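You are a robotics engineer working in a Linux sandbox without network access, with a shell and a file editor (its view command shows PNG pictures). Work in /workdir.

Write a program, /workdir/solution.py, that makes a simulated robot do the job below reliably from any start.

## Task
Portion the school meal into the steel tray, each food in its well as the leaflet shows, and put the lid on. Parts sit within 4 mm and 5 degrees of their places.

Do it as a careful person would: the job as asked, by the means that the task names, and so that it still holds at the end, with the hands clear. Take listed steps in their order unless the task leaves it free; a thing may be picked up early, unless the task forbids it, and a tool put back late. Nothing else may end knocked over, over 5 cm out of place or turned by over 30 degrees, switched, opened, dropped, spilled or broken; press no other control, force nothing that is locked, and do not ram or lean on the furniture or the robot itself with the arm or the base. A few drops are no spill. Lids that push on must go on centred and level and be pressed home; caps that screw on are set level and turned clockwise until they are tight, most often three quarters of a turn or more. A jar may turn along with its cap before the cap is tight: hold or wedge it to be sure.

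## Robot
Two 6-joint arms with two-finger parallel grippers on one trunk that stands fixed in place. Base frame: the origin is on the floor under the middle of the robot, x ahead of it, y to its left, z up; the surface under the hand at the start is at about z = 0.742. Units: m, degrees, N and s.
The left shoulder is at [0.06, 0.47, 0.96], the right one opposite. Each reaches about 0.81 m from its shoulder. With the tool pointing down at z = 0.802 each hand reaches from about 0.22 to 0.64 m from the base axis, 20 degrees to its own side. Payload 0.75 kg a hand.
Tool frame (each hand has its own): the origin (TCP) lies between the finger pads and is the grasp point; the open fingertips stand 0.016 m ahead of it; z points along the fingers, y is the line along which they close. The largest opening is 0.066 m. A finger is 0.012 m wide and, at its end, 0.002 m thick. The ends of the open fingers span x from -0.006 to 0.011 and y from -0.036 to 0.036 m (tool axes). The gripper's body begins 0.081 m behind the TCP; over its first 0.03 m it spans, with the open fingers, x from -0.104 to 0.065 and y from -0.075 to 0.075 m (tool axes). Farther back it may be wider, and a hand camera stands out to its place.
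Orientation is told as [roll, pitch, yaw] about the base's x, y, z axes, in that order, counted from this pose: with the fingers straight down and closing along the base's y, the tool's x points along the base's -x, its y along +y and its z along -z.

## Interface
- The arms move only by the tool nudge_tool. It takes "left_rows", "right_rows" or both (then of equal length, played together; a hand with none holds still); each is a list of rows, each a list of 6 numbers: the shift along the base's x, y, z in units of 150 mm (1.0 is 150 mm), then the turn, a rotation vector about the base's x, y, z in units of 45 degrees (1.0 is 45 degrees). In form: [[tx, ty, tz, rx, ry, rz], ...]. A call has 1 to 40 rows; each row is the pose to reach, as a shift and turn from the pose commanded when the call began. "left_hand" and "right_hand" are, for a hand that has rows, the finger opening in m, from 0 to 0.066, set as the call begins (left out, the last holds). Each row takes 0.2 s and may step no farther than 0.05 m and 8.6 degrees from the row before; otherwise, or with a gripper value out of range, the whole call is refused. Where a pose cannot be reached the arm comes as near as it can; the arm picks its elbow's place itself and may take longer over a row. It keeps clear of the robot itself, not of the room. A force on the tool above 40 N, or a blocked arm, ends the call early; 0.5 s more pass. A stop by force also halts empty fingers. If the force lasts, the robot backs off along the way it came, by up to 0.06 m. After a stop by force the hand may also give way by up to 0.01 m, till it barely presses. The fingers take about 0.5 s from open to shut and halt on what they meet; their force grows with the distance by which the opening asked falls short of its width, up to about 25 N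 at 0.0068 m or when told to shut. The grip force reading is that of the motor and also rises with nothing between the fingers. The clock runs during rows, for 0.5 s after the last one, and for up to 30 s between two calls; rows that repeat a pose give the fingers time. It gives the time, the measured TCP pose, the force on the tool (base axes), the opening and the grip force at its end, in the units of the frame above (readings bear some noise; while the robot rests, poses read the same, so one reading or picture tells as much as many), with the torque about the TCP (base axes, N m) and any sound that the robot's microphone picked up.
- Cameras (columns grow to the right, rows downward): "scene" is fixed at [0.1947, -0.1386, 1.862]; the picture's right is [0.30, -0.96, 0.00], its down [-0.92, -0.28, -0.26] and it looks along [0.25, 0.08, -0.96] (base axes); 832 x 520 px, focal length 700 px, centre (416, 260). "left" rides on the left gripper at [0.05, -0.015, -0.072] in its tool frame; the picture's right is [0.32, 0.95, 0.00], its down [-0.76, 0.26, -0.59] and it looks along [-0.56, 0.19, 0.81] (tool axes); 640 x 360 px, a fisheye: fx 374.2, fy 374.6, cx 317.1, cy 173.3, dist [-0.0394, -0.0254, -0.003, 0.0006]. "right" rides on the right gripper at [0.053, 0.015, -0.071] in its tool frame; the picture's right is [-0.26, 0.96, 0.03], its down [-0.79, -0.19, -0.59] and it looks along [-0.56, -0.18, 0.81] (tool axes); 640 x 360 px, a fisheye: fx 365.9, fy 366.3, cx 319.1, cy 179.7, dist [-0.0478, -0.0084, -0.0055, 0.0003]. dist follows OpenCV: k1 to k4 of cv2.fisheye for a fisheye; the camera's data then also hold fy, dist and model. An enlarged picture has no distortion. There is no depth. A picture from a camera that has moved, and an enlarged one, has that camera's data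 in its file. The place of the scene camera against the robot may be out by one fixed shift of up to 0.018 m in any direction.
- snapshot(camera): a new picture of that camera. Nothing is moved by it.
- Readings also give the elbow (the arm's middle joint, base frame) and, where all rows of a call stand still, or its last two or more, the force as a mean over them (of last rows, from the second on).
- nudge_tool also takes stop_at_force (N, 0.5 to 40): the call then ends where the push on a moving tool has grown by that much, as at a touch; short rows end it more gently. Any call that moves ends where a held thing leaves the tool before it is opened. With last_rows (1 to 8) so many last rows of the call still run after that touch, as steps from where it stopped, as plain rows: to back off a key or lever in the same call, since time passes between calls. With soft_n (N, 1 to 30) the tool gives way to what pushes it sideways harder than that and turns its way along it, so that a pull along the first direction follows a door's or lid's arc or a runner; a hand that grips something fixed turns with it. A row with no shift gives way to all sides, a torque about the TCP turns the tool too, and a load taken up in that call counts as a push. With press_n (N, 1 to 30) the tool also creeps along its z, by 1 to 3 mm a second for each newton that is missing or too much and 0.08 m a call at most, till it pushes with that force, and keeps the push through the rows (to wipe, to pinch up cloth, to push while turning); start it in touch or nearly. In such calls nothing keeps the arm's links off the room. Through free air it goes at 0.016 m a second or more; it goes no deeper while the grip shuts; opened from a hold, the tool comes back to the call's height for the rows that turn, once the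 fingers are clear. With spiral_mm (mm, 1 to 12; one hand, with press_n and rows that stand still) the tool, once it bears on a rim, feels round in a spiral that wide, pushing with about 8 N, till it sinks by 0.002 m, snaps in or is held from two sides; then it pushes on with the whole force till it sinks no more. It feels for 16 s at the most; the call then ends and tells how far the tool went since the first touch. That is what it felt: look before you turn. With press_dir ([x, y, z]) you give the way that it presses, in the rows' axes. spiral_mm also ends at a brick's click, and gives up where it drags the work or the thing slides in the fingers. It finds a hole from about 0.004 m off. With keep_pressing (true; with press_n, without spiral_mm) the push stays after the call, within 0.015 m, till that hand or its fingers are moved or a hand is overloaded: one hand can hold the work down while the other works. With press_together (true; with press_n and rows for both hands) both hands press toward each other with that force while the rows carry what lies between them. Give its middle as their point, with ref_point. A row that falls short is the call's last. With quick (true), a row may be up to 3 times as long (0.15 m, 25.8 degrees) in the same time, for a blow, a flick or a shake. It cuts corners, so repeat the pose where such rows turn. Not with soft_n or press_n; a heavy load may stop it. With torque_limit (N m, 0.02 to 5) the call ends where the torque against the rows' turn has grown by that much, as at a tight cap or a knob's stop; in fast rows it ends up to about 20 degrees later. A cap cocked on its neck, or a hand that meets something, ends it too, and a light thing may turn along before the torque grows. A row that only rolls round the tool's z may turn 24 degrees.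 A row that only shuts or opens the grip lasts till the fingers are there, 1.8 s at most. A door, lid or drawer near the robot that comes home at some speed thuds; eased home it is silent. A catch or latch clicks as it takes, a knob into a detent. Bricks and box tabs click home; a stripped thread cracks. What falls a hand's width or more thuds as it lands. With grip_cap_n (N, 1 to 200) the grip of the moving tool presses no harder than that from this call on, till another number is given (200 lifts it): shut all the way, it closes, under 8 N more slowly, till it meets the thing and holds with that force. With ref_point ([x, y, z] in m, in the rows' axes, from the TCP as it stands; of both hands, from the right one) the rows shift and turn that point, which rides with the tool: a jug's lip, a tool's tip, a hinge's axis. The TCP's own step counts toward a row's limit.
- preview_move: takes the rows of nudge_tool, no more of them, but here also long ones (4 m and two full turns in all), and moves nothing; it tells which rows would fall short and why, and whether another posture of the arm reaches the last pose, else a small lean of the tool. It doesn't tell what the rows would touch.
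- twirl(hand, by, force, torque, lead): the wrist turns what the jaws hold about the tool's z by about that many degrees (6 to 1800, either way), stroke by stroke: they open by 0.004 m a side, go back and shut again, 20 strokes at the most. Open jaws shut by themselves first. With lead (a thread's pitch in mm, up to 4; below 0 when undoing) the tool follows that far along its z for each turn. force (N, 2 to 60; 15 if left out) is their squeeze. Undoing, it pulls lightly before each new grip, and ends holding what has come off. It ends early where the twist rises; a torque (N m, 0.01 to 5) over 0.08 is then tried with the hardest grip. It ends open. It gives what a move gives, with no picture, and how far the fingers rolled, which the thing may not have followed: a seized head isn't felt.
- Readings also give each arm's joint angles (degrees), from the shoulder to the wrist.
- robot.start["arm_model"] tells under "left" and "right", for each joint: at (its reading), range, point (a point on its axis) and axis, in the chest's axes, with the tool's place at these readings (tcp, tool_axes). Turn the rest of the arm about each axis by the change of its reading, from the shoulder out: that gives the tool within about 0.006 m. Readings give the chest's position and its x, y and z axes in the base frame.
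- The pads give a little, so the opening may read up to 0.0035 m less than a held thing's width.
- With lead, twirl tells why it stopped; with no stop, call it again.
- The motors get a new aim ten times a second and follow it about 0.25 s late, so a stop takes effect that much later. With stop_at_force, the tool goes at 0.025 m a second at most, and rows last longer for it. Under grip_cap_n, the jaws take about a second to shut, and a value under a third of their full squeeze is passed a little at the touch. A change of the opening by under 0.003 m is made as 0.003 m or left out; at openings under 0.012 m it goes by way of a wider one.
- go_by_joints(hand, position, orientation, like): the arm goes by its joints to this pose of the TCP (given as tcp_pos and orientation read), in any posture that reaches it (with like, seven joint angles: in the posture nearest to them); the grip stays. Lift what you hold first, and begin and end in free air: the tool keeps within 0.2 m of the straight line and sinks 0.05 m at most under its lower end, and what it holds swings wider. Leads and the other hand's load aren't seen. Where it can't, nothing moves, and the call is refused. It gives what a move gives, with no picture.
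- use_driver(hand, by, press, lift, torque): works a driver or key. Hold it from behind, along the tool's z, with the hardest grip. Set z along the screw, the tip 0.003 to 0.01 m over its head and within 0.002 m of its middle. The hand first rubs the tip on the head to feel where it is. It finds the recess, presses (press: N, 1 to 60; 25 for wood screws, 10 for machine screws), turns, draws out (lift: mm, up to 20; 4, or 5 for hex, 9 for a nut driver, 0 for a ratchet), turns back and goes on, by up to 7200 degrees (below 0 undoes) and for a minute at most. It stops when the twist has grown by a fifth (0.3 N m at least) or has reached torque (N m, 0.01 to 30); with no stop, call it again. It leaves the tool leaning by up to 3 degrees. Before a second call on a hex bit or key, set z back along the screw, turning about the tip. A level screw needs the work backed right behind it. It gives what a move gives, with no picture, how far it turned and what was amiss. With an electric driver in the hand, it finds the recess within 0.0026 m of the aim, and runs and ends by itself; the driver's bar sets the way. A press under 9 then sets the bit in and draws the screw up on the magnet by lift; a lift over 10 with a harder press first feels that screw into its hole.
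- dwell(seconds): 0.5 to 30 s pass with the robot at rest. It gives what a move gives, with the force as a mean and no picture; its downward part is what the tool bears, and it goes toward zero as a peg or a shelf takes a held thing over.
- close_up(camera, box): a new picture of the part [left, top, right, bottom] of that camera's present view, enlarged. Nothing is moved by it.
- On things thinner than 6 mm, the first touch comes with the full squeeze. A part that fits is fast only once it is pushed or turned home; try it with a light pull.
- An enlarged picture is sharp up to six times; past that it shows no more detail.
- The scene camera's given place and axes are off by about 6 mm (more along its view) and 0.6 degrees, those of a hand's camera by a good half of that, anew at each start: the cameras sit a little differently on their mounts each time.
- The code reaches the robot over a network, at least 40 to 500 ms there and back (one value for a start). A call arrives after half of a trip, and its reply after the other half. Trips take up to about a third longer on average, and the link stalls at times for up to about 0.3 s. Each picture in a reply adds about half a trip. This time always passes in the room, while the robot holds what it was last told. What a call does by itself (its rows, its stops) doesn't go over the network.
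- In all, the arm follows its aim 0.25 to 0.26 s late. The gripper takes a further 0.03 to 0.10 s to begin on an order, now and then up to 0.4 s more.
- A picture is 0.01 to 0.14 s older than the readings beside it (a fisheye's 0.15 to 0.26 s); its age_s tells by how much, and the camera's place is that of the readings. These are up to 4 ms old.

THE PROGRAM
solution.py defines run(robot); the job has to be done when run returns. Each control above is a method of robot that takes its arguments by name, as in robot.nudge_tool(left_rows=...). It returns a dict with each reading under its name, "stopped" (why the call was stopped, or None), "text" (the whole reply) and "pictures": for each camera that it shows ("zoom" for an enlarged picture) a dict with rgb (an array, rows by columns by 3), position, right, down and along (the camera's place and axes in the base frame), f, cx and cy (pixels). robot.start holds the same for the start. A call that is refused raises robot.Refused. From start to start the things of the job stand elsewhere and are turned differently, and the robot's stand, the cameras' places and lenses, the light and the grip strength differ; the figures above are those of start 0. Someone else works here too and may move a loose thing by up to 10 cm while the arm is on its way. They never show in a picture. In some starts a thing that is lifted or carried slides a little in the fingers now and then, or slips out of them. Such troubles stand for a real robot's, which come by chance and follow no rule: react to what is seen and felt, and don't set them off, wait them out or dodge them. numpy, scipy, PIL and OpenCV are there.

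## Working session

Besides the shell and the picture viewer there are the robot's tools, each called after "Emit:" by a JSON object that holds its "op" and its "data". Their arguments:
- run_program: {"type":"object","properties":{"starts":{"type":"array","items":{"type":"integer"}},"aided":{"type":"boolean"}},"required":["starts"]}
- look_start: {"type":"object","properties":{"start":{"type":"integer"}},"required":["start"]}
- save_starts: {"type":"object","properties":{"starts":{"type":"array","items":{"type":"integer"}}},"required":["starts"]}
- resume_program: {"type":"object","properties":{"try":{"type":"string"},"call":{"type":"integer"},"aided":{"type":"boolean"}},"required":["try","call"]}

Start 0 reads:
time_s: 0.0
left_tcp_pos: [0.4104, 0.3613, 1.0652]
left_orientation: [0.4, 1.2, -0.1]
left_contact_force: [0.5, 1.2, 0.2]
left_wrist_torque: [0.0, -0.01, -0.02]
left_finger_gap: 0.066
left_grip_force: 0.0
left_joint angles: [17.2, 2.3, 0.0, 86.3, 0.0, 92.7, 17.1]
left_elbow: [0.128, 0.449, 1.2569]
right_tcp_pos: [0.2788, -0.0737, 1.0583]
right_orientation: [-1.1, 0.5, 0.3]
right_contact_force: [0.5, -0.8, -0.5]
right_wrist_torque: [0.01, -0.03, 0.0]
right_finger_gap: 0.066
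right_grip_force: 0.0
right_joint angles: [61.1, 20.1, 0.0, 62.9, 0.0, 98.3, 60.8]
right_elbow: [0.1371, -0.3311, 1.2209]
chest position: [0.0001, 0.0002, 0.96]
chest axes: [[1.0, 0.0005, 0.0], [-0.0005, 1.0, 0.0], [0.0, 0.0, 1.0]]
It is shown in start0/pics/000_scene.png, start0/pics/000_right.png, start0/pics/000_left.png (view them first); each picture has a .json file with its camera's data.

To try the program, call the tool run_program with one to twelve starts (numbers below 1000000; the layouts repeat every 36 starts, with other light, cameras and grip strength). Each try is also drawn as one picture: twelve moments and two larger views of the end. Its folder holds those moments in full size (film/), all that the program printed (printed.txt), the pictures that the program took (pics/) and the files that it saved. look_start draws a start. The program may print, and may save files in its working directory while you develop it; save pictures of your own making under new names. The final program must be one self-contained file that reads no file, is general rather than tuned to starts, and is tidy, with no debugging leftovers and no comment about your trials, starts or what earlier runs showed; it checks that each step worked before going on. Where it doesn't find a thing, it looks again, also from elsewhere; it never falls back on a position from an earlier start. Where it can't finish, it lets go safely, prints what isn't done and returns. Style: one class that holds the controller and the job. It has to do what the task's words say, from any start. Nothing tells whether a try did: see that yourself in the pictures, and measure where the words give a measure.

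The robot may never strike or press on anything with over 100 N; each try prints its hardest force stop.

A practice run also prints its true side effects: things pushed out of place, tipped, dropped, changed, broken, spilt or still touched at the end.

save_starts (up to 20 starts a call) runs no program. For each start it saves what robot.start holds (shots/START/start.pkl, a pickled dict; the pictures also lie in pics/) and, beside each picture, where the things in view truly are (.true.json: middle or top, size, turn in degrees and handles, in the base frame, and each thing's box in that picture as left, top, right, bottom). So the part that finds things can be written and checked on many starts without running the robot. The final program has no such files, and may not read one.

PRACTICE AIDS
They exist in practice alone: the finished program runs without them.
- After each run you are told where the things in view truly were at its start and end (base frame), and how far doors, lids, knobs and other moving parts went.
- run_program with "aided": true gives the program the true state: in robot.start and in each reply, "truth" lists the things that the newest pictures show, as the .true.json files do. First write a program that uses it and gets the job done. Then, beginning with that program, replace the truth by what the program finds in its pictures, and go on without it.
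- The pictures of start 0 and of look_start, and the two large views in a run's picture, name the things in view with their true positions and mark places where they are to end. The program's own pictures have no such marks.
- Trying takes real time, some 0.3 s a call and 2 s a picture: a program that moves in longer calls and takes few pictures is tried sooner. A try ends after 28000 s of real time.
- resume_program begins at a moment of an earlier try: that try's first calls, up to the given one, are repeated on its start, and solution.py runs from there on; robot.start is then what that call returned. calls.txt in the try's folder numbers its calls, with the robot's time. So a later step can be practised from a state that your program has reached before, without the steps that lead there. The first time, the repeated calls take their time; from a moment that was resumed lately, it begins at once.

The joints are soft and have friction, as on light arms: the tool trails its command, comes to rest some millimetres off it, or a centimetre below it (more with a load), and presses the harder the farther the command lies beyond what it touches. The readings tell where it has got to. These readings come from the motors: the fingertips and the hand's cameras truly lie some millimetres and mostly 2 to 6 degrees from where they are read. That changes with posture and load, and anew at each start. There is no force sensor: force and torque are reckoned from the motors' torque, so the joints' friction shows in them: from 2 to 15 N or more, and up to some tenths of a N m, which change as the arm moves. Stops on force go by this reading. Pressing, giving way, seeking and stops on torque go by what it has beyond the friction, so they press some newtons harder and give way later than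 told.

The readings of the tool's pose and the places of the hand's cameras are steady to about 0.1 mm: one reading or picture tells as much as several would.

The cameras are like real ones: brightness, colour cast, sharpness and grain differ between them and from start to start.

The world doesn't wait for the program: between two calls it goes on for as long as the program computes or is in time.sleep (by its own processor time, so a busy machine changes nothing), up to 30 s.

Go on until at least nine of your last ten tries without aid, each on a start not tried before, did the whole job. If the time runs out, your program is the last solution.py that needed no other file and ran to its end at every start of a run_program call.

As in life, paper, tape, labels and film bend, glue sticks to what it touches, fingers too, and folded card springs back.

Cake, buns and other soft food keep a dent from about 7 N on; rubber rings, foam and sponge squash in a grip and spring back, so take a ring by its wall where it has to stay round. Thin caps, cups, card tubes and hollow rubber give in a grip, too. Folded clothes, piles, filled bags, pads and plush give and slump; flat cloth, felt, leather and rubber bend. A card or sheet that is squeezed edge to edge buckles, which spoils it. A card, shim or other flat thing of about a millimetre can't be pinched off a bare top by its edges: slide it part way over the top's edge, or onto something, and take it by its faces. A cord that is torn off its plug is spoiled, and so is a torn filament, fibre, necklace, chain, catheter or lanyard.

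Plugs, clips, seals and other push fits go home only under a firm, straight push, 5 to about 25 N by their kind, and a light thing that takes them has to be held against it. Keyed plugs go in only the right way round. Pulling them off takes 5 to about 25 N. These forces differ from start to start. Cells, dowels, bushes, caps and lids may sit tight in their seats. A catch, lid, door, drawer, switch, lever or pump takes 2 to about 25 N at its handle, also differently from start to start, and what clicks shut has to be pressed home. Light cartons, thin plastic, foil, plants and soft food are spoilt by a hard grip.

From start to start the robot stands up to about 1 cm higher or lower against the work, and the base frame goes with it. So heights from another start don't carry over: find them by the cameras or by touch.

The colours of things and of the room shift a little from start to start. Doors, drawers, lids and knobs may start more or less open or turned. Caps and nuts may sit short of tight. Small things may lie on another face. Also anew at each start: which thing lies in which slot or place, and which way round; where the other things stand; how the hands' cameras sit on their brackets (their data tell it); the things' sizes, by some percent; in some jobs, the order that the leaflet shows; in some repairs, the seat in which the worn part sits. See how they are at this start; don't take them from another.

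```bash
cd /workdir; ls -laR . | head -50; cat start0/pics/*.json; nproc; free -g; python3 -V; pip list 2>/dev/null
```

```text
.:
total 16
drwxr-xr-x  4 agent agent 4096 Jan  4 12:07 .
drwxr-xr-x 22 root  root  4096 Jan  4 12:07 ..
drwxr-xr-x  2 agent agent 4096 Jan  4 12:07 pics
drwxr-xr-x  3 agent agent 4096 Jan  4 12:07 start0

./pics:
total 8
drwxr-xr-x 2 agent agent 4096 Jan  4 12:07 .
drwxr-xr-x 4 agent agent 4096 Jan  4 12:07 ..

./start0:
total 12
drwxr-xr-x 3 agent agent 4096 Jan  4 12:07 .
drwxr-xr-x 4 agent agent 4096 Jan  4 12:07 ..
drwxr-xr-x 2 agent agent 4096 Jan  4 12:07 pics

./start0/pics:
total 1260
drwxr-xr-x 2 agent agent   4096 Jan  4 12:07 .
drwxr-xr-x 3 agent agent   4096 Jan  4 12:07 ..
-rw-r--r-- 1 agent agent    273 Jan  1  1970 000_left.json
-rw-r--r-- 1 agent agent 341015 Jan  1  1970 000_left.png
-rw-r--r-- 1 agent agent    277 Jan  1  1970 000_right.json
-rw-r--r-- 1 agent agent 345503 Jan  1  1970 000_right.png
-rw-r--r-- 1 agent agent    196 Jan  1  1970 000_scene.json
-rw-r--r-- 1 agent agent 574683 Jan  1  1970 000_scene.png
{"position": [0.3613, 0.3456, 1.138], "right": [-0.3205, 0.9472, 0.0084], "down": [0.777, 0.2578, 0.5743], "along": [0.5418, 0.1906, -0.8186], "f": 374.2, "cx": 317.1, "cy": 173.3, "fy": 374.6, "dist": [-0.0394, -0.0254, -0.003, 0.0006], "model": "fisheye", "age_s": 0.199}{"position": [0.2255, -0.0578, 1.1293], "right": [0.2557, 0.9652, -0.055], "down": [0.7938, -0.177, 0.5818], "along": [0.5518, -0.1924, -0.8115], "f": 365.9, "cx": 319.1, "cy": 179.7, "fy": 366.3, "dist": [-0.0478, -0.0084, -0.0055, 0.0003], "model": "fisheye", "age_s": 0.194}{"position": [0.1947, -0.1386, 1.862], "right": [0.2953, -0.9554, 0.0], "down": [-0.9219, -0.285, -0.2625], "along": [0.2508, 0.0775, -0.9649], "f": 699.9, "cx": 416.0, "cy":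 260.0, "age_s": 0.08}2
               total        used        free      shared  buff/cache   available
Mem:               3           0           3           0           0           3
Swap:              0           0           0
Python 3.13.15
```

View /workdir/start0/pics/000_scene.png

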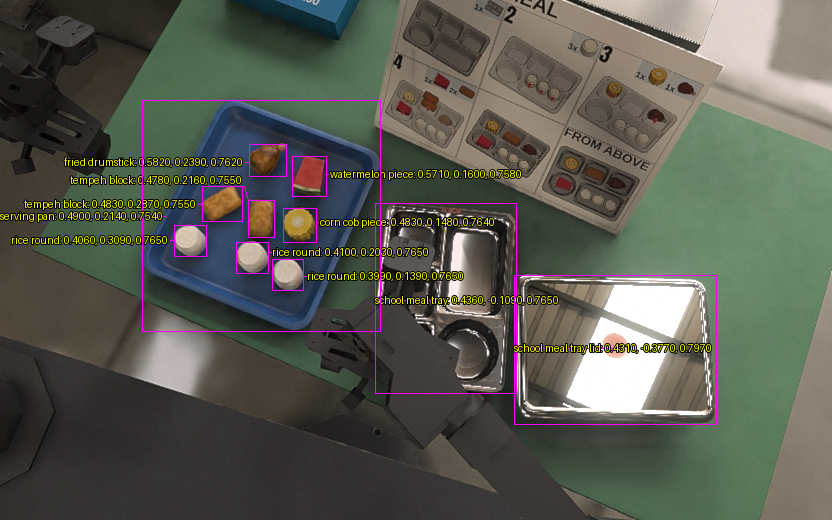

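View /workdir/start0/pics/000_right.png

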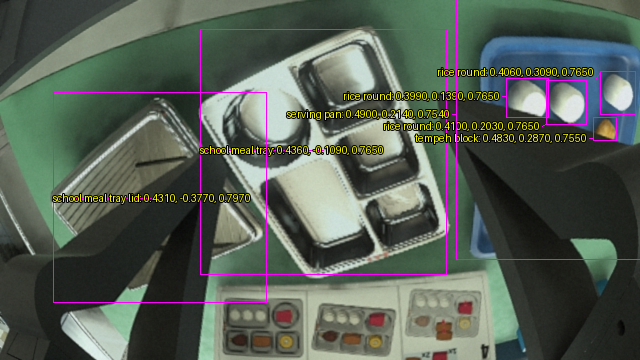

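View /workdir/start0/pics/000_left.png

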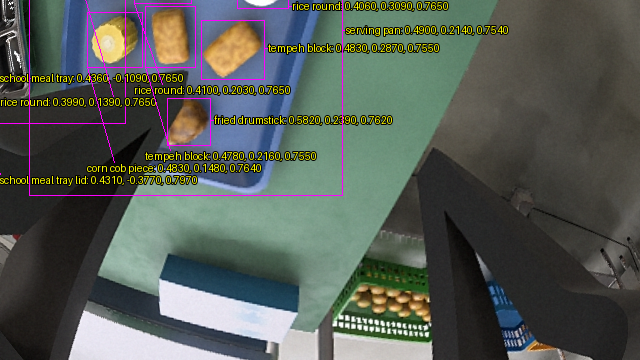

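Emit:
{"op": "save_starts", "data": {"starts": [0,1,2,3,4,5,6,7,8,9,10,11,12,13,14,15,16,17,18,19]}}

```text
shots/0: start.pkl, pics/000_scene.true.json, pics/000_right.true.json, pics/000_left.true.json
shots/1: start.pkl, pics/000_scene.true.json, pics/000_right.true.json, pics/000_left.true.json
shots/2: start.pkl, pics/000_scene.true.json, pics/000_right.true.json, pics/000_left.true.json
shots/3: start.pkl, pics/000_scene.true.json, pics/000_right.true.json, pics/000_left.true.json
shots/4: start.pkl, pics/000_scene.true.json, pics/000_right.true.json, pics/000_left.true.json
shots/5: start.pkl, pics/000_scene.true.json, pics/000_right.true.json, pics/000_left.true.json
shots/6: start.pkl, pics/000_scene.true.json, pics/000_right.true.json, pics/000_left.true.json
shots/7: start.pkl, pics/000_scene.true.json, pics/000_right.true.json, pics/000_left.true.json
shots/8: start.pkl, pics/000_scene.true.json, pics/000_right.true.json, pics/000_left.true.json
shots/9: start.pkl, pics/000_scene.true.json, pics/000_right.true.json, pics/000_left.true.json
shots/10: start.pkl, pics/000_scene.true.json, pics/000_right.true.json, pics/000_left.true.json
shots/11: start.pkl, pics/000_scene.true.json, pics/000_right.true.json, pics/000_left.true.json
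shots/12: start.pkl, pics/000_scene.true.json, pics/000_right.true.json, pics/000_left.true.json
shots/13: start.pkl, pics/000_scene.true.json, pics/000_right.true.json, pics/000_left.true.json
shots/14: start.pkl, pics/000_scene.true.json, pics/000_right.true.json, pics/000_left.true.json
shots/15: start.pkl, pics/000_scene.true.json, pics/000_right.true.json, pics/000_left.true.json
shots/16: start.pkl, pics/000_scene.true.json, pics/000_right.true.json, pics/000_left.true.json
shots/17: start.pkl, pics/000_scene.true.json, pics/000_right.true.json, pics/000_left.true.json
shots/18: start.pkl, pics/000_scene.true.json, pics/000_right.true.json, pics/000_left.true.json
shots/19: start.pkl, pics/000_scene.true.json, pics/000_right.true.json, pics/000_left.true.json
```

Emit:
{"op": "look_start", "data": {"start": 1}}

```text
time_s: 0.0
left_tcp_pos: [0.3698, 0.1951, 1.0335]
left_orientation: [0.8, 0.9, -0.2]
left_contact_force: [-0.4, 0.0, 0.9]
left_wrist_torque: [-0.01, 0.0, 0.02]
left_finger_gap: 0.066
left_grip_force: 0.0
left_joint angles: [41.6, 11.6, 0.0, 80.1, 0.0, 89.6, 41.3]
left_elbow: [0.1489, 0.391, 1.242]
right_tcp_pos: [0.3301, -0.125, 1.0249]
right_orientation: [-1.1, 0.8, 0.2]
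right_contact_force: [1.0, -0.6, 0.4]
right_wrist_torque: [-0.01, 0.01, -0.01]
right_finger_gap: 0.066
right_grip_force: 0.0
right_joint angles: [52.0, 16.7, 0.0, 74.4, 0.0, 90.3, 51.7]
right_elbow: [0.148, -0.357, 1.2301]
chest position: [-0.0, 0.0001, 0.9599]
chest axes: [[1.0, -0.0002, 0.0], [0.0002, 1.0, 0.0], [0.0, 0.0, 1.0]]
pictures: runs/002_start1/pics/000_scene.png, runs/002_start1/pics/000_right.png, runs/002_start1/pics/000_left.png
```

```bash
cd /workdir; ls shots/0 shots/0/pics; cat shots/0/pics/000_scene.true.json; echo; python3 -c "
import pickle,numpy as np
d=pickle.load(open('shots/0/start.pkl','rb'))
for k,v in d.items():
    if k=='pictures':
        for c,p in v.items(): print(c,{a:(b if a!='rgb' else b.shape) for a,b in p.items()})
    else: print(k,repr(v))
import cv2,scipy,PIL
print(cv2.__version__,scipy.__version__,PIL.__version__,np.__version__)
"; python3 -c "
import pkgutil
print([m.name for m in pkgutil.iter_modules() if 'site-packages' in str(m.module_finder)])"
```

```text
shots/0:
pics
start.pkl

shots/0/pics:
000_left.json
000_left.png
000_left.true.json
000_right.json
000_right.png
000_right.true.json
000_scene.json
000_scene.png
000_scene.true.json
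{"time_s": 0.0, "things": [{"name": "school meal tray", "centre": [0.436, -0.109, 0.765], "size": [0.209, 0.286, 0.045], "yaw": -79.0, "tilt": 0, "foot_top_z": [0.742, 0.787], "box": [375, 203, 516, 393]}, {"name": "rice round", "centre": [0.406, 0.309, 0.765], "size": [0.044, 0.044, 0.037], "yaw": -38.0, "tilt": 0, "foot_top_z": [0.747, 0.784], "box": [174, 225, 206, 256]}, {"name": "rice round", "centre": [0.41, 0.203, 0.765], "size": [0.044, 0.044, 0.037], "yaw": 122.0, "tilt": 0, "foot_top_z": [0.747, 0.784], "box": [236, 242, 268, 273]}, {"name": "rice round", "centre": [0.399, 0.139, 0.765], "size": [0.044, 0.044, 0.037], "yaw": -16.0, "tilt": 0, "foot_top_z": [0.747, 0.784], "box": [272, 259, 303, 290]}, {"name": "tempeh block", "centre": [0.483, 0.287, 0.755], "size": [0.062, 0.039, 0.016], "yaw": 138.0, "tilt": 0, "foot_top_z": [0.747, 0.763], "box": [202, 186, 242, 221]}, {"name": "tempeh block", "centre": [0.478, 0.216, 0.755], "size": [0.062, 0.039, 0.016], "yaw": -167.0, "tilt": 0, "foot_top_z": [0.747, 0.763], "box": [248, 200, 274, 237]}, {"name": "fried drumstick", "centre": [0.582, 0.239, 0.762], "size": [0.068, 0.046, 0.03], "yaw": -34.0, "tilt": 0, "foot_top_z": [0.747, 0.777], "box": [249, 144, 286, 176]}, {"name": "corn cob piece", "centre": [0.483, 0.148, 0.764], "size": [0.047, 0.045, 0.035], "yaw": 17.0, "tilt": 0, "foot_top_z": [0.747, 0.782], "box": [283, 208, 316, 242]}, {"name": "watermelon piece", "centre": [0.571, 0.16, 0.758], "size": [0.048, 0.059, 0.023], "yaw": -85.0, "tilt": 0, "foot_top_z": [0.747, 0.77], "box": [292, 156, 326, 196]}, {"name": "school meal tray lid", "centre": [0.431, -0.377, 0.797], "size": [0.219, 0.297, 0.015], "yaw": 15.0, "tilt": 0, "foot_top_z": [0.79, 0.805], "box": [514, 275, 716, 424]}, {"name": "serving pan",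 "centre": [0.49, 0.214, 0.754], "size": [0.298, 0.312, 0.024], "yaw": -95.0, "tilt": 0, "foot_top_z": [0.742, 0.766], "box": [142, 100, 380, 331]}]}
stopped None
text 'time_s: 0.0\nleft_tcp_pos: [0.4104, 0.3613, 1.0652]\nleft_orientation: [0.4, 1.2, -0.1]\nleft_contact_force: [0.5, 1.2, 0.2]\nleft_wrist_torque: [0.0, -0.01, -0.02]\nleft_finger_gap: 0.066\nleft_grip_force: 0.0\nleft_joint angles: [17.2, 2.3, 0.0, 86.3, 0.0, 92.7, 17.1]\nleft_elbow: [0.128, 0.449, 1.2569]\nright_tcp_pos: [0.2788, -0.0737, 1.0583]\nright_orientation: [-1.1, 0.5, 0.3]\nright_contact_force: [0.5, -0.8, -0.5]\nright_wrist_torque: [0.01, -0.03, 0.0]\nright_finger_gap: 0.066\nright_grip_force: 0.0\nright_joint angles: [61.1, 20.1, 0.0, 62.9, 0.0, 98.3, 60.8]\nright_elbow: [0.1371, -0.3311, 1.2209]\nchest position: [0.0001, 0.0002, 0.96]\nchest axes: [[1.0, 0.0005, 0.0], [-0.0005, 1.0, 0.0], [0.0, 0.0, 1.0]]'
time_s 0.0
left_tcp_pos [0.4104, 0.3613, 1.0652]
left_orientation [0.4, 1.2, -0.1]
left_contact_force [0.5, 1.2, 0.2]
left_wrist_torque [0.0, -0.01, -0.02]
left_finger_gap 0.066
left_grip_force 0.0
left_joint angles [17.2, 2.3, 0.0, 86.3, 0.0, 92.7, 17.1]
left_elbow [0.128, 0.449, 1.2569]
right_tcp_pos [0.2788, -0.0737, 1.0583]
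right_orientation [-1.1, 0.5, 0.3]
right_contact_force [0.5, -0.8, -0.5]
right_wrist_torque [0.01, -0.03, 0.0]
right_finger_gap 0.066
right_grip_force 0.0
right_joint angles [61.1, 20.1, 0.0, 62.9, 0.0, 98.3, 60.8]
right_elbow [0.1371, -0.3311, 1.2209]
chest position [0.0001, 0.0002, 0.96]
chest axes [[1.0, 0.0005, 0.0], [-0.0005, 1.0, 0.0], [0.0, 0.0, 1.0]]
scene {'position': array([ 0.1947, -0.1386,  1.862 ]), 'right': array([ 0.2953, -0.9554,  0.    ]), 'down': array([-0.9219, -0.285 , -0.2625]), 'along': array([ 0.2508,  0.0775, -0.9649]), 'f': 699.9, 'cx': 416.0, 'cy': 260.0, 'age_s': 0.08, 'rgb': (520, 832, 3)}
right {'position': array([ 0.2255, -0.0578,  1.1293]), 'right': array([ 0.2557,  0.9652, -0.055 ]), 'down': array([ 0.7938, -0.177 ,  0.5818]), 'along': array([ 0.5518, -0.1924, -0.8115]), 'f': 365.9, 'cx': 319.1, 'cy': 179.7, 'fy': 366.3, 'dist': array([-0.0478, -0.0084, -0.0055,  0.0003]), 'model': 'fisheye', 'age_s': 0.194, 'rgb': (360, 640, 3)}
left {'position': array([0.3613, 0.3456, 1.138 ]), 'right': array([-0.3205,  0.9472,  0.0084]), 'down': array([0.777 , 0.2578, 0.5743]), 'along': array([ 0.5418,  0.1906, -0.8186]), 'f': 374.2, 'cx': 317.1, 'cy': 173.3, 'fy': 374.6, 'dist': array([-0.0394, -0.0254, -0.003 ,  0.0006]), 'model': 'fisheye', 'age_s': 0.199, 'rgb': (360, 640, 3)}
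arm_model {'left': {'at': [17.24, 2.31, 0.0, 86.25, 0.02, 92.73, 17.09], 'range': [[-175.0, 175.0], [-104.0, 70.0], [0.0, 0.0], [2.0, 178.0], [-175.0, 175.0], [-105.0, 126.0], [-175.0, 175.0]], 'point': [[0.06, 0.47, -0.0481], [0.06, 0.47, 0.0], [0.06, 0.47, 0.0], [0.1284, 0.4488, 0.2974], [0.3193, 0.3895, 0.3024], [0.4148, 0.3599, 0.3049], [0.4125, 0.3606, 0.2002]], 'axis': [[0.0, 0.0, -1.0], [0.2963, 0.9551, 0.0], [0.0, 0.0, 0.0], [0.2963, 0.9551, 0.0], [-0.9548, 0.2962, -0.0252], [0.2963, 0.9551, -0.0003], [0.0216, -0.0064, 0.9997]], 'slides': [False, False, False, False, False, False, False], 'tcp': [0.4106, 0.3612, 0.1052], 'tool_axes': [[-0.9998, 0.0018, 0.0208], [0.0019, 1.0, 0.0063], [-0.0208, 0.0063, -0.9998]]}, 'right': {'at': [61.13, 20.08, 0.0, 62.92, -0.03, 98.25, 60.77], 'range': [[-175.0, 175.0], [-104.0, 70.0], [0.0, 0.0], [2.0, 178.0], [-175.0, 175.0], [-105.0, 126.0], [-175.0, 175.0]], 'point': [[0.06, -0.47, -0.048], [0.06, -0.47, 0.0], [0.06, -0.47, 0.0], [0.1367, -0.3308, 0.2613], [0.2326, -0.157, 0.2857], [0.2805, -0.0701, 0.2979], [0.2795, -0.0721, 0.1932]], 'axis': [[0.0, 0.0, 1.0], [-0.8757, 0.4829, 0.0], [0.0, 0.0, 0.0], [-0.8757, 0.4829, 0.0], [0.4793, 0.8691, 0.1219], [-0.8756, 0.4829, -0.0006], [-0.01, -0.0193, -0.9998]], 'slides': [False, False, False, False, False, False, False], 'tcp': [0.2786, -0.0739, 0.0982], 'tool_axes': [[-0.9999, -0.0052, 0.0093], [-0.0054, 0.9998, -0.0193], [-0.0092, -0.0193, -0.9998]]}}
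4.12.0 1.16.1 12.3.0 2.3.5
['OpenGL', 'PIL', 'absl', 'etils', 'fsspec', 'glfw', 'importlib_resources', 'mujoco', 'numpy', 'scipy', 'typing_extensions', 'zipp']
```

Emit:
{"op": "save_starts", "data": {"starts": [20,21,22,23,24,25,26,27,28,29,30,31,32,33,34,35]}}

```text
shots/20: start.pkl, pics/000_scene.true.json, pics/000_right.true.json, pics/000_left.true.json
shots/21: start.pkl, pics/000_scene.true.json, pics/000_right.true.json, pics/000_left.true.json
shots/22: start.pkl, pics/000_scene.true.json, pics/000_right.true.json, pics/000_left.true.json
shots/23: start.pkl, pics/000_scene.true.json, pics/000_right.true.json, pics/000_left.true.json
shots/24: start.pkl, pics/000_scene.true.json, pics/000_right.true.json, pics/000_left.true.json
shots/25: start.pkl, pics/000_scene.true.json, pics/000_right.true.json, pics/000_left.true.json
shots/26: start.pkl, pics/000_scene.true.json, pics/000_right.true.json, pics/000_left.true.json
shots/27: start.pkl, pics/000_scene.true.json, pics/000_right.true.json, pics/000_left.true.json
shots/28: start.pkl, pics/000_scene.true.json, pics/000_right.true.json, pics/000_left.true.json
shots/29: start.pkl, pics/000_scene.true.json, pics/000_right.true.json, pics/000_left.true.json
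shots/30: start.pkl, pics/000_scene.true.json, pics/000_right.true.json, pics/000_left.true.json
shots/31: start.pkl, pics/000_scene.true.json, pics/000_right.true.json, pics/000_left.true.json
shots/32: start.pkl, pics/000_scene.true.json, pics/000_right.true.json, pics/000_left.true.json
shots/33: start.pkl, pics/000_scene.true.json, pics/000_right.true.json, pics/000_left.true.json
shots/34: start.pkl, pics/000_scene.true.json, pics/000_right.true.json, pics/000_left.true.json
shots/35: start.pkl, pics/000_scene.true.json, pics/000_right.true.json, pics/000_left.true.json
```

View /workdir/runs/002_start1/pics/000_scene.png

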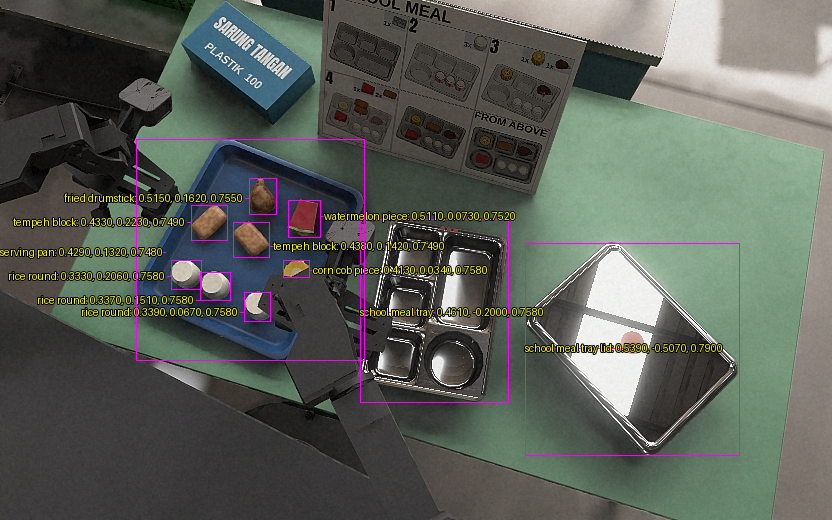

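```bash
cd /workdir; mkdir -p v; cat > mosaic.py <<'E'
import pickle,numpy as np,cv2,json
for g in range(3):
    ims=[]
    for s in range(g*12,g*12+12):
        d=pickle.load(open(f'shots/{s}/start.pkl','rb'))
        im=cv2.resize(d['pictures']['scene']['rgb'][...,::-1],(624,390),interpolation=cv2.INTER_AREA).copy()
        cv2.putText(im,str(s),(10,370),0,1,(0,255,255),2)
        ims.append(im)
    cv2.imwrite(f'v/m{g}.png',np.vstack([np.hstack(ims[i*3:i*3+3]) for i in range(4)]))
for s in range(36):
    t=json.load(open(f'shots/{s}/pics/000_scene.true.json'))['things']
    d=pickle.load(open(f'shots/{s}/start.pkl','rb'))
    print(s, d['pictures']['scene']['position'],d['pictures']['scene']['along'],d['pictures']['scene']['f'],len(t))
    for x in t:
        if 'tray' in x['name'] or 'pan' in x['name']: print('   ',x['name'],x['centre'],x['size'],x['yaw'],x['tilt'],x['foot_top_z'],{k:v for k,v in x.items() if k not in('name','centre','size','yaw','tilt','foot_top_z','box')})
E
python3 mosaic.py
```

```text
0 [ 0.1947 -0.1386  1.862 ] [ 0.2508  0.0775 -0.9649] 699.9 11
    school meal tray [0.436, -0.109, 0.765] [0.209, 0.286, 0.045] -79.0 0 [0.742, 0.787] {}
    school meal tray lid [0.431, -0.377, 0.797] [0.219, 0.297, 0.015] 15.0 0 [0.79, 0.805] {}
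    serving pan [0.49, 0.214, 0.754] [0.298, 0.312, 0.024] -95.0 0 [0.742, 0.766] {}
1 [ 0.2227 -0.2815  1.8734] [ 0.2546  0.1176 -0.9599] 683.6 11
    school meal tray [0.461, -0.2, 0.758] [0.204, 0.28, 0.044] -75.0 0 [0.736, 0.78] {}
    school meal tray lid [0.539, -0.507, 0.79] [0.214, 0.29, 0.015] 156.0 0 [0.783, 0.797] {}
    serving pan [0.429, 0.132, 0.748] [0.294, 0.308, 0.023] -88.0 0 [0.736, 0.759] {}
2 [-0.1199  0.3294  1.3942] [ 0.6948 -0.4068 -0.5931] 653.3 11
    school meal tray [0.593, -0.12, 0.768] [0.2, 0.274, 0.043] -64.0 0 [0.747, 0.79] {}
    school meal tray lid [0.741, -0.439, 0.799] [0.21, 0.284, 0.014] -24.0 0 [0.792, 0.807] {}
    serving pan [0.468, 0.173, 0.758] [0.306, 0.321, 0.023] -73.0 0 [0.747, 0.77] {}
3 [ 0.3272 -0.3075  1.8529] [ 0.1599  0.1166 -0.9802] 654.3 13
    school meal tray [0.589, -0.205, 0.766] [0.2, 0.274, 0.043] 7.0 0 [0.745, 0.788] {}
    school meal tray lid [0.534, -0.544, 0.798] [0.21, 0.284, 0.014] 113.0 0 [0.79, 0.805] {}
    serving pan [0.447, 0.084, 0.756] [0.296, 0.31, 0.022] -82.0 0 [0.745, 0.767] {}
4 [ 0.1221 -0.0104  1.8839] [ 0.2357 -0.0676 -0.9695] 500.0 13
    school meal tray [0.499, -0.202, 0.768] [0.208, 0.286, 0.045] 16.0 0 [0.746, 0.791] {}
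    school meal tray lid [0.579, -0.515, 0.801] [0.219, 0.296, 0.015] -57.0 0 [0.793, 0.808] {}
    serving pan [0.387, 0.176, 0.758] [0.291, 0.305, 0.023] -73.0 0 [0.746, 0.769] {}
5 [ 0.0026 -0.3651  1.7949] [ 0.4152  0.0507 -0.9083] 702.5 11
    school meal tray [0.375, -0.369, 0.771] [0.215, 0.295, 0.046] -145.0 0 [0.748, 0.794] {}
    school meal tray lid [0.318, -0.631, 0.805] [0.226, 0.306, 0.016] -2.0 0 [0.797, 0.813] {}
    serving pan [0.476, -0.028, 0.759] [0.305, 0.319, 0.021] -107.0 0 [0.748, 0.769] {}
6 [ 0.422  -0.3709  1.7826] [ 0.0896  0.2507 -0.9639] 517.3 12
    school meal tray [0.525, -0.151, 0.752] [0.202, 0.277, 0.043] -80.0 0 [0.73, 0.774] {}
    school meal tray lid [0.575, -0.437, 0.783] [0.212, 0.287, 0.015] 127.0 0 [0.776, 0.791] {}
    serving pan [0.489, 0.141, 0.741] [0.279, 0.292, 0.021] -73.0 0 [0.73, 0.751] {}
7 [ 0.3039 -0.3039  1.8596] [ 0.1745  0.1944 -0.9653] 575.7 11
    school meal tray [0.517, -0.205, 0.758] [0.211, 0.289, 0.045] 134.0 0 [0.735, 0.78] {}
    school meal tray lid [0.514, -0.45, 0.79] [0.222, 0.3, 0.015] 151.0 0 [0.783, 0.798] {}
    serving pan [0.489, 0.175, 0.745] [0.275, 0.288, 0.021] -87.0 0 [0.735, 0.756] {}
8 [ 0.2857 -0.2845  1.8596] [ 0.1971  0.089  -0.9763] 714.3 12
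    school meal tray [0.454, -0.199, 0.759] [0.203, 0.278, 0.044] 22.0 0 [0.737, 0.781] {}
    school meal tray lid [0.529, -0.516, 0.791] [0.213, 0.288, 0.015] 30.0 0 [0.783, 0.798] {}
    serving pan [0.502, 0.145, 0.748] [0.273, 0.286, 0.021] -79.0 0 [0.737, 0.758] {}
9 [ 0.3798 -0.4947  1.769 ] [ 0.1441  0.3671 -0.919 ] 483.6 11
    school meal tray [0.566, -0.137, 0.754] [0.204, 0.279, 0.044] -149.0 0 [0.732, 0.776] {}
    school meal tray lid [0.539, -0.46, 0.786] [0.214, 0.29, 0.015] -103.0 0 [0.778, 0.793] {}
    serving pan [0.51, 0.192, 0.742] [0.29, 0.304, 0.021] -88.0 0 [0.732, 0.753] {}
10 [ 0.0096 -0.068   2.155 ] [ 0.3031 -0.0779 -0.9498] 714.3 11
    school meal tray [0.528, -0.22, 0.758] [0.208, 0.285, 0.045] 89.0 0 [0.735, 0.78] {}
    school meal tray lid [0.644, -0.557, 0.79] [0.219, 0.296, 0.015] 98.0 0 [0.783, 0.798] {}
    serving pan [0.433, 0.074, 0.747] [0.298, 0.313, 0.023] -85.0 0 [0.735, 0.759] {}
11 [ 0.1288 -0.3693  1.8394] [ 0.311   0.3008 -0.9015] 661.1 12
    school meal tray [0.421, -0.13, 0.768] [0.207, 0.284, 0.045] 14.0 0 [0.745, 0.79] {}
    school meal tray lid [0.534, -0.438, 0.8] [0.218, 0.295, 0.015] 179.0 0 [0.792, 0.807] {}
    serving pan [0.424, 0.239, 0.757] [0.287, 0.301, 0.023] -79.0 0 [0.745, 0.769] {}
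12 [ 0.2258 -1.0845  1.8225] [ 0.2215  0.6235 -0.7498] 714.3 11
    school meal tray [0.512, -0.253, 0.754] [0.216, 0.296, 0.046] 101.0 0 [0.731, 0.778] {}
    school meal tray lid [0.438, -0.574, 0.788] [0.227, 0.307, 0.016] -88.0 0 [0.78, 0.796] {}
    serving pan [0.518, 0.066, 0.742] [0.268, 0.281, 0.021] -85.0 0 [0.731, 0.752] {}
13 [ 0.1452 -0.2396  2.1441] [ 0.2693  0.1165 -0.956 ] 714.3 11
    school meal tray [0.506, -0.189, 0.77] [0.207, 0.284, 0.045] 67.0 0 [0.748, 0.793] {}
    school meal tray lid [0.568, -0.426, 0.803] [0.218, 0.294, 0.015] -70.0 0 [0.795, 0.81] {}
    serving pan [0.479, 0.183, 0.759] [0.268, 0.281, 0.023] -63.0 0 [0.748, 0.771] {}
14 [ 0.3074 -0.1171  1.8447] [ 0.201   0.0529 -0.9782] 568.4 11
    school meal tray [0.675, -0.159, 0.761] [0.21, 0.288, 0.045] -113.0 0 [0.739, 0.784] {}
    school meal tray lid [0.753, -0.369, 0.794] [0.221, 0.298, 0.015] -38.0 0 [0.787, 0.802] {}
    serving pan [0.428, 0.145, 0.75] [0.313, 0.328, 0.022] -56.0 0 [0.739, 0.761] {}
15 [ 2.2290e-01 -1.7000e-03  1.8098e+00] [ 0.2623 -0.064  -0.9629] 499.6 11
    school meal tray [0.578, -0.147, 0.768] [0.216, 0.296, 0.046] 148.0 0 [0.745, 0.791] {}
    school meal tray lid [0.571, -0.427, 0.802] [0.227, 0.307, 0.016] -62.0 0 [0.794, 0.809] {}
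    serving pan [0.488, 0.245, 0.755] [0.27, 0.283, 0.02] -52.0 0 [0.745, 0.765] {}
16 [ 0.2711 -0.0439  1.8119] [ 0.2298 -0.0332 -0.9727] 527.2 11
    school meal tray [0.574, -0.24, 0.756] [0.205, 0.281, 0.044] -59.0 0 [0.734, 0.778] {}
    school meal tray lid [0.602, -0.465, 0.788] [0.216, 0.292, 0.015] -10.0 0 [0.78, 0.795] {}
    serving pan [0.526, 0.139, 0.745] [0.306, 0.321, 0.024] -85.0 0 [0.734, 0.757] {}
17 [ 0.1136 -0.2448  1.7819] [ 0.3709  0.2271 -0.9005] 699.4 12
    school meal tray [0.397, -0.131, 0.753] [0.21, 0.287, 0.045] -9.0 0 [0.73, 0.775] {}
    school meal tray lid [0.391, -0.387, 0.785] [0.22, 0.298, 0.015] 89.0 0 [0.778, 0.793] {}
    serving pan [0.539, 0.216, 0.741] [0.293, 0.307, 0.021] -100.0 0 [0.73, 0.751] {}
18 [ 0.2342 -0.2082  1.8877] [ 0.2427  0.0223 -0.9698] 657.0 11
    school meal tray [0.519, -0.24, 0.753] [0.21, 0.288, 0.045] 25.0 0 [0.73, 0.775] {}
    school meal tray lid [0.538, -0.594, 0.785] [0.221, 0.298, 0.015] 10.0 0 [0.778, 0.793] {}
    serving pan [0.52, 0.107, 0.74] [0.28, 0.294, 0.02] -77.0 0 [0.73, 0.751] {}
19 [0.0711 0.7432 1.7513] [ 0.2835 -0.6362 -0.7176] 714.3 11
    school meal tray [0.541, -0.209, 0.769] [0.206, 0.282, 0.044] -47.0 0 [0.747, 0.791] {}
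    school meal tray lid [0.53, -0.501, 0.801] [0.216, 0.292, 0.015] 96.0 0 [0.794, 0.809] {}
    serving pan [0.452, 0.163, 0.758] [0.296, 0.31, 0.021] -72.0 0 [0.747, 0.768] {}
20 [ 0.2018 -0.2429  1.8621] [ 0.2836  0.0983 -0.9539] 709.6 11
    school meal tray [0.49, -0.168, 0.765] [0.208, 0.285, 0.045] 89.0 0 [0.743, 0.788] {}
    school meal tray lid [0.521, -0.461, 0.798] [0.219, 0.296, 0.015] -127.0 0 [0.79, 0.805] {}
    serving pan [0.478, 0.118, 0.754] [0.273, 0.286, 0.022] -85.0 0 [0.743, 0.765] {}
21 [ 0.1071 -0.254   1.8092] [ 0.2997  0.0572 -0.9523] 688.7 11
    school meal tray [0.4, -0.249, 0.767] [0.205, 0.281, 0.044] 3.0 0 [0.745, 0.789] {}
    school meal tray lid [0.388, -0.56, 0.799] [0.216, 0.292, 0.015] 2.0 0 [0.792, 0.807] {}
    serving pan [0.422, 0.09, 0.757] [0.284, 0.298, 0.024] -94.0 0 [0.745, 0.769] {}
22 [ 0.0899 -0.0676  1.8233] [ 0.2994 -0.0289 -0.9537] 605.1 11
    school meal tray [0.479, -0.237, 0.772] [0.21, 0.288, 0.045] -74.0 0 [0.749, 0.795] {}
    school meal tray lid [0.514, -0.441, 0.805] [0.221, 0.299, 0.015] 175.0 0 [0.797, 0.812] {}
    serving pan [0.408, 0.156, 0.761] [0.27, 0.283, 0.023] -86.0 0 [0.749, 0.772] {}
23 [ 0.0629 -0.0279  1.8162] [ 0.2662 -0.0568 -0.9622] 549.2 11
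    school meal tray [0.432, -0.182, 0.757] [0.2, 0.274, 0.043] -64.0 0 [0.735, 0.778] {}
    school meal tray lid [0.411, -0.503, 0.788] [0.21, 0.284, 0.014] -22.0 0 [0.78, 0.795] {}
    serving pan [0.395, 0.147, 0.746] [0.308, 0.323, 0.022] -93.0 0 [0.735, 0.757] {}
24 [ 0.1166 -0.1969  1.7656] [ 0.3719  0.1087 -0.9219] 712.1 11
    school meal tray [0.54, -0.181, 0.757] [0.208, 0.285, 0.045] 106.0 0 [0.735, 0.779] {}
    school meal tray lid [0.532, -0.438, 0.789] [0.219, 0.296, 0.015] -71.0 0 [0.782, 0.797] {}
    serving pan [0.451, 0.14, 0.745] [0.283, 0.297, 0.021] -88.0 0 [0.735, 0.755] {}
25 [-0.0119 -0.1474  1.7943] [ 0.3754 -0.0439 -0.9258] 714.3 12
    school meal tray [0.371, -0.256, 0.771] [0.205, 0.281, 0.044] 144.0 0 [0.749, 0.793] {}
    school meal tray lid [0.312, -0.535, 0.803] [0.216, 0.292, 0.015] 168.0 0 [0.796, 0.811] {}
    serving pan [0.463, 0.068, 0.76] [0.299, 0.314, 0.022] -103.0 0 [0.749, 0.771] {}
26 [ 0.4595 -1.0734  1.7718] [ 0.097   0.7099 -0.6976] 695.5 11
    school meal tray [0.546, -0.199, 0.769] [0.21, 0.288, 0.045] 3.0 0 [0.746, 0.791] {}
    school meal tray lid [0.537, -0.472, 0.801] [0.221, 0.298, 0.015] 100.0 0 [0.794, 0.809] {}
    serving pan [0.525, 0.232, 0.757] [0.308, 0.322, 0.021] -80.0 0 [0.746, 0.767] {}
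27 [ 0.5019 -1.0635  1.4513] [ 0.0362  0.78   -0.6247] 535.3 11
    school meal tray [0.529, -0.293, 0.768] [0.209, 0.287, 0.045] 138.0 0 [0.745, 0.79] {}
    school meal tray lid [0.559, -0.555, 0.8] [0.22, 0.298, 0.015] -13.0 0 [0.793, 0.808] {}
    serving pan [0.508, 0.128, 0.755] [0.27, 0.283, 0.02] -78.0 0 [0.745, 0.766] {}
28 [ 0.2668 -0.0681  1.8274] [ 0.1658  0.0119 -0.9861] 597.7 11
    school meal tray [0.581, -0.147, 0.764] [0.2, 0.274, 0.043] 29.0 0 [0.742, 0.785] {}
    school meal tray lid [0.591, -0.451, 0.795] [0.21, 0.284, 0.014] 101.0 0 [0.788, 0.802] {}
    serving pan [0.472, 0.214, 0.754] [0.312, 0.327, 0.022] -82.0 0 [0.742, 0.765] {}
29 [ 0.1173 -0.2016  1.8156] [ 0.4038  0.1179 -0.9072] 714.3 11
    school meal tray [0.575, -0.215, 0.767] [0.205, 0.281, 0.044] 80.0 0 [0.745, 0.789] {}
    school meal tray lid [0.609, -0.426, 0.799] [0.215, 0.291, 0.015] -102.0 0 [0.791, 0.806] {}
    serving pan [0.531, 0.185, 0.756] [0.283, 0.297, 0.022] -82.0 0 [0.745, 0.766] {}
30 [0.2291 0.7061 1.7744] [ 0.0882 -0.6699 -0.7372] 714.3 13
    school meal tray [0.327, -0.286, 0.762] [0.208, 0.285, 0.045] -16.0 0 [0.739, 0.784] {}
    school meal tray lid [0.332, -0.579, 0.794] [0.218, 0.295, 0.015] -92.0 0 [0.787, 0.802] {}
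    serving pan [0.459, 0.055, 0.75] [0.277, 0.29, 0.022] -107.0 0 [0.739, 0.761] {}
31 [ 0.0511 -0.3328  2.0729] [ 0.3233  0.1481 -0.9346] 714.3 12
    school meal tray [0.509, -0.186, 0.766] [0.211, 0.29, 0.045] -169.0 0 [0.743, 0.788] {}
    school meal tray lid [0.491, -0.477, 0.799] [0.222, 0.301, 0.015] 99.0 0 [0.791, 0.806] {}
    serving pan [0.498, 0.154, 0.754] [0.273, 0.286, 0.022] -92.0 0 [0.743, 0.765] {}
32 [ 0.1941 -0.2399  1.8222] [ 0.2209  0.1309 -0.9665] 604.0 11
    school meal tray [0.426, -0.216, 0.767] [0.209, 0.286, 0.045] 105.0 0 [0.745, 0.79] {}
    school meal tray lid [0.386, -0.426, 0.8] [0.22, 0.297, 0.015] -102.0 0 [0.792, 0.807] {}
    serving pan [0.473, 0.167, 0.756] [0.291, 0.305, 0.022] -103.0 0 [0.745, 0.767] {}
33 [ 0.0958 -0.3064  1.8425] [ 0.3171  0.2303 -0.92  ] 714.2 12
    school meal tray [0.441, -0.159, 0.767] [0.205, 0.281, 0.044] 176.0 0 [0.745, 0.789] {}
    school meal tray lid [0.541, -0.377, 0.799] [0.216, 0.291, 0.015] -99.0 0 [0.792, 0.807] {}
    serving pan [0.4, 0.266, 0.757] [0.314, 0.329, 0.023] -78.0 0 [0.745, 0.768] {}
34 [ 0.1884 -0.2363  2.1701] [ 0.232   0.0738 -0.9699] 714.3 11
    school meal tray [0.574, -0.132, 0.762] [0.2, 0.274, 0.043] 97.0 0 [0.741, 0.784] {}
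    school meal tray lid [0.559, -0.491, 0.793] [0.21, 0.284, 0.014] -64.0 0 [0.786, 0.8] {}
    serving pan [0.442, 0.175, 0.751] [0.29, 0.303, 0.022] -75.0 0 [0.741, 0.762] {}
35 [ 0.0989 -1.0917  1.419 ] [ 0.3666  0.7303 -0.5764] 653.7 11
    school meal tray [0.477, -0.246, 0.76] [0.205, 0.281, 0.044] -5.0 0 [0.738, 0.782] {}
    school meal tray lid [0.416, -0.62, 0.792] [0.215, 0.291, 0.015] 32.0 0 [0.785, 0.8] {}
    serving pan [0.509, 0.106, 0.75] [0.278, 0.292, 0.023] -90.0 0 [0.738, 0.761] {}
```

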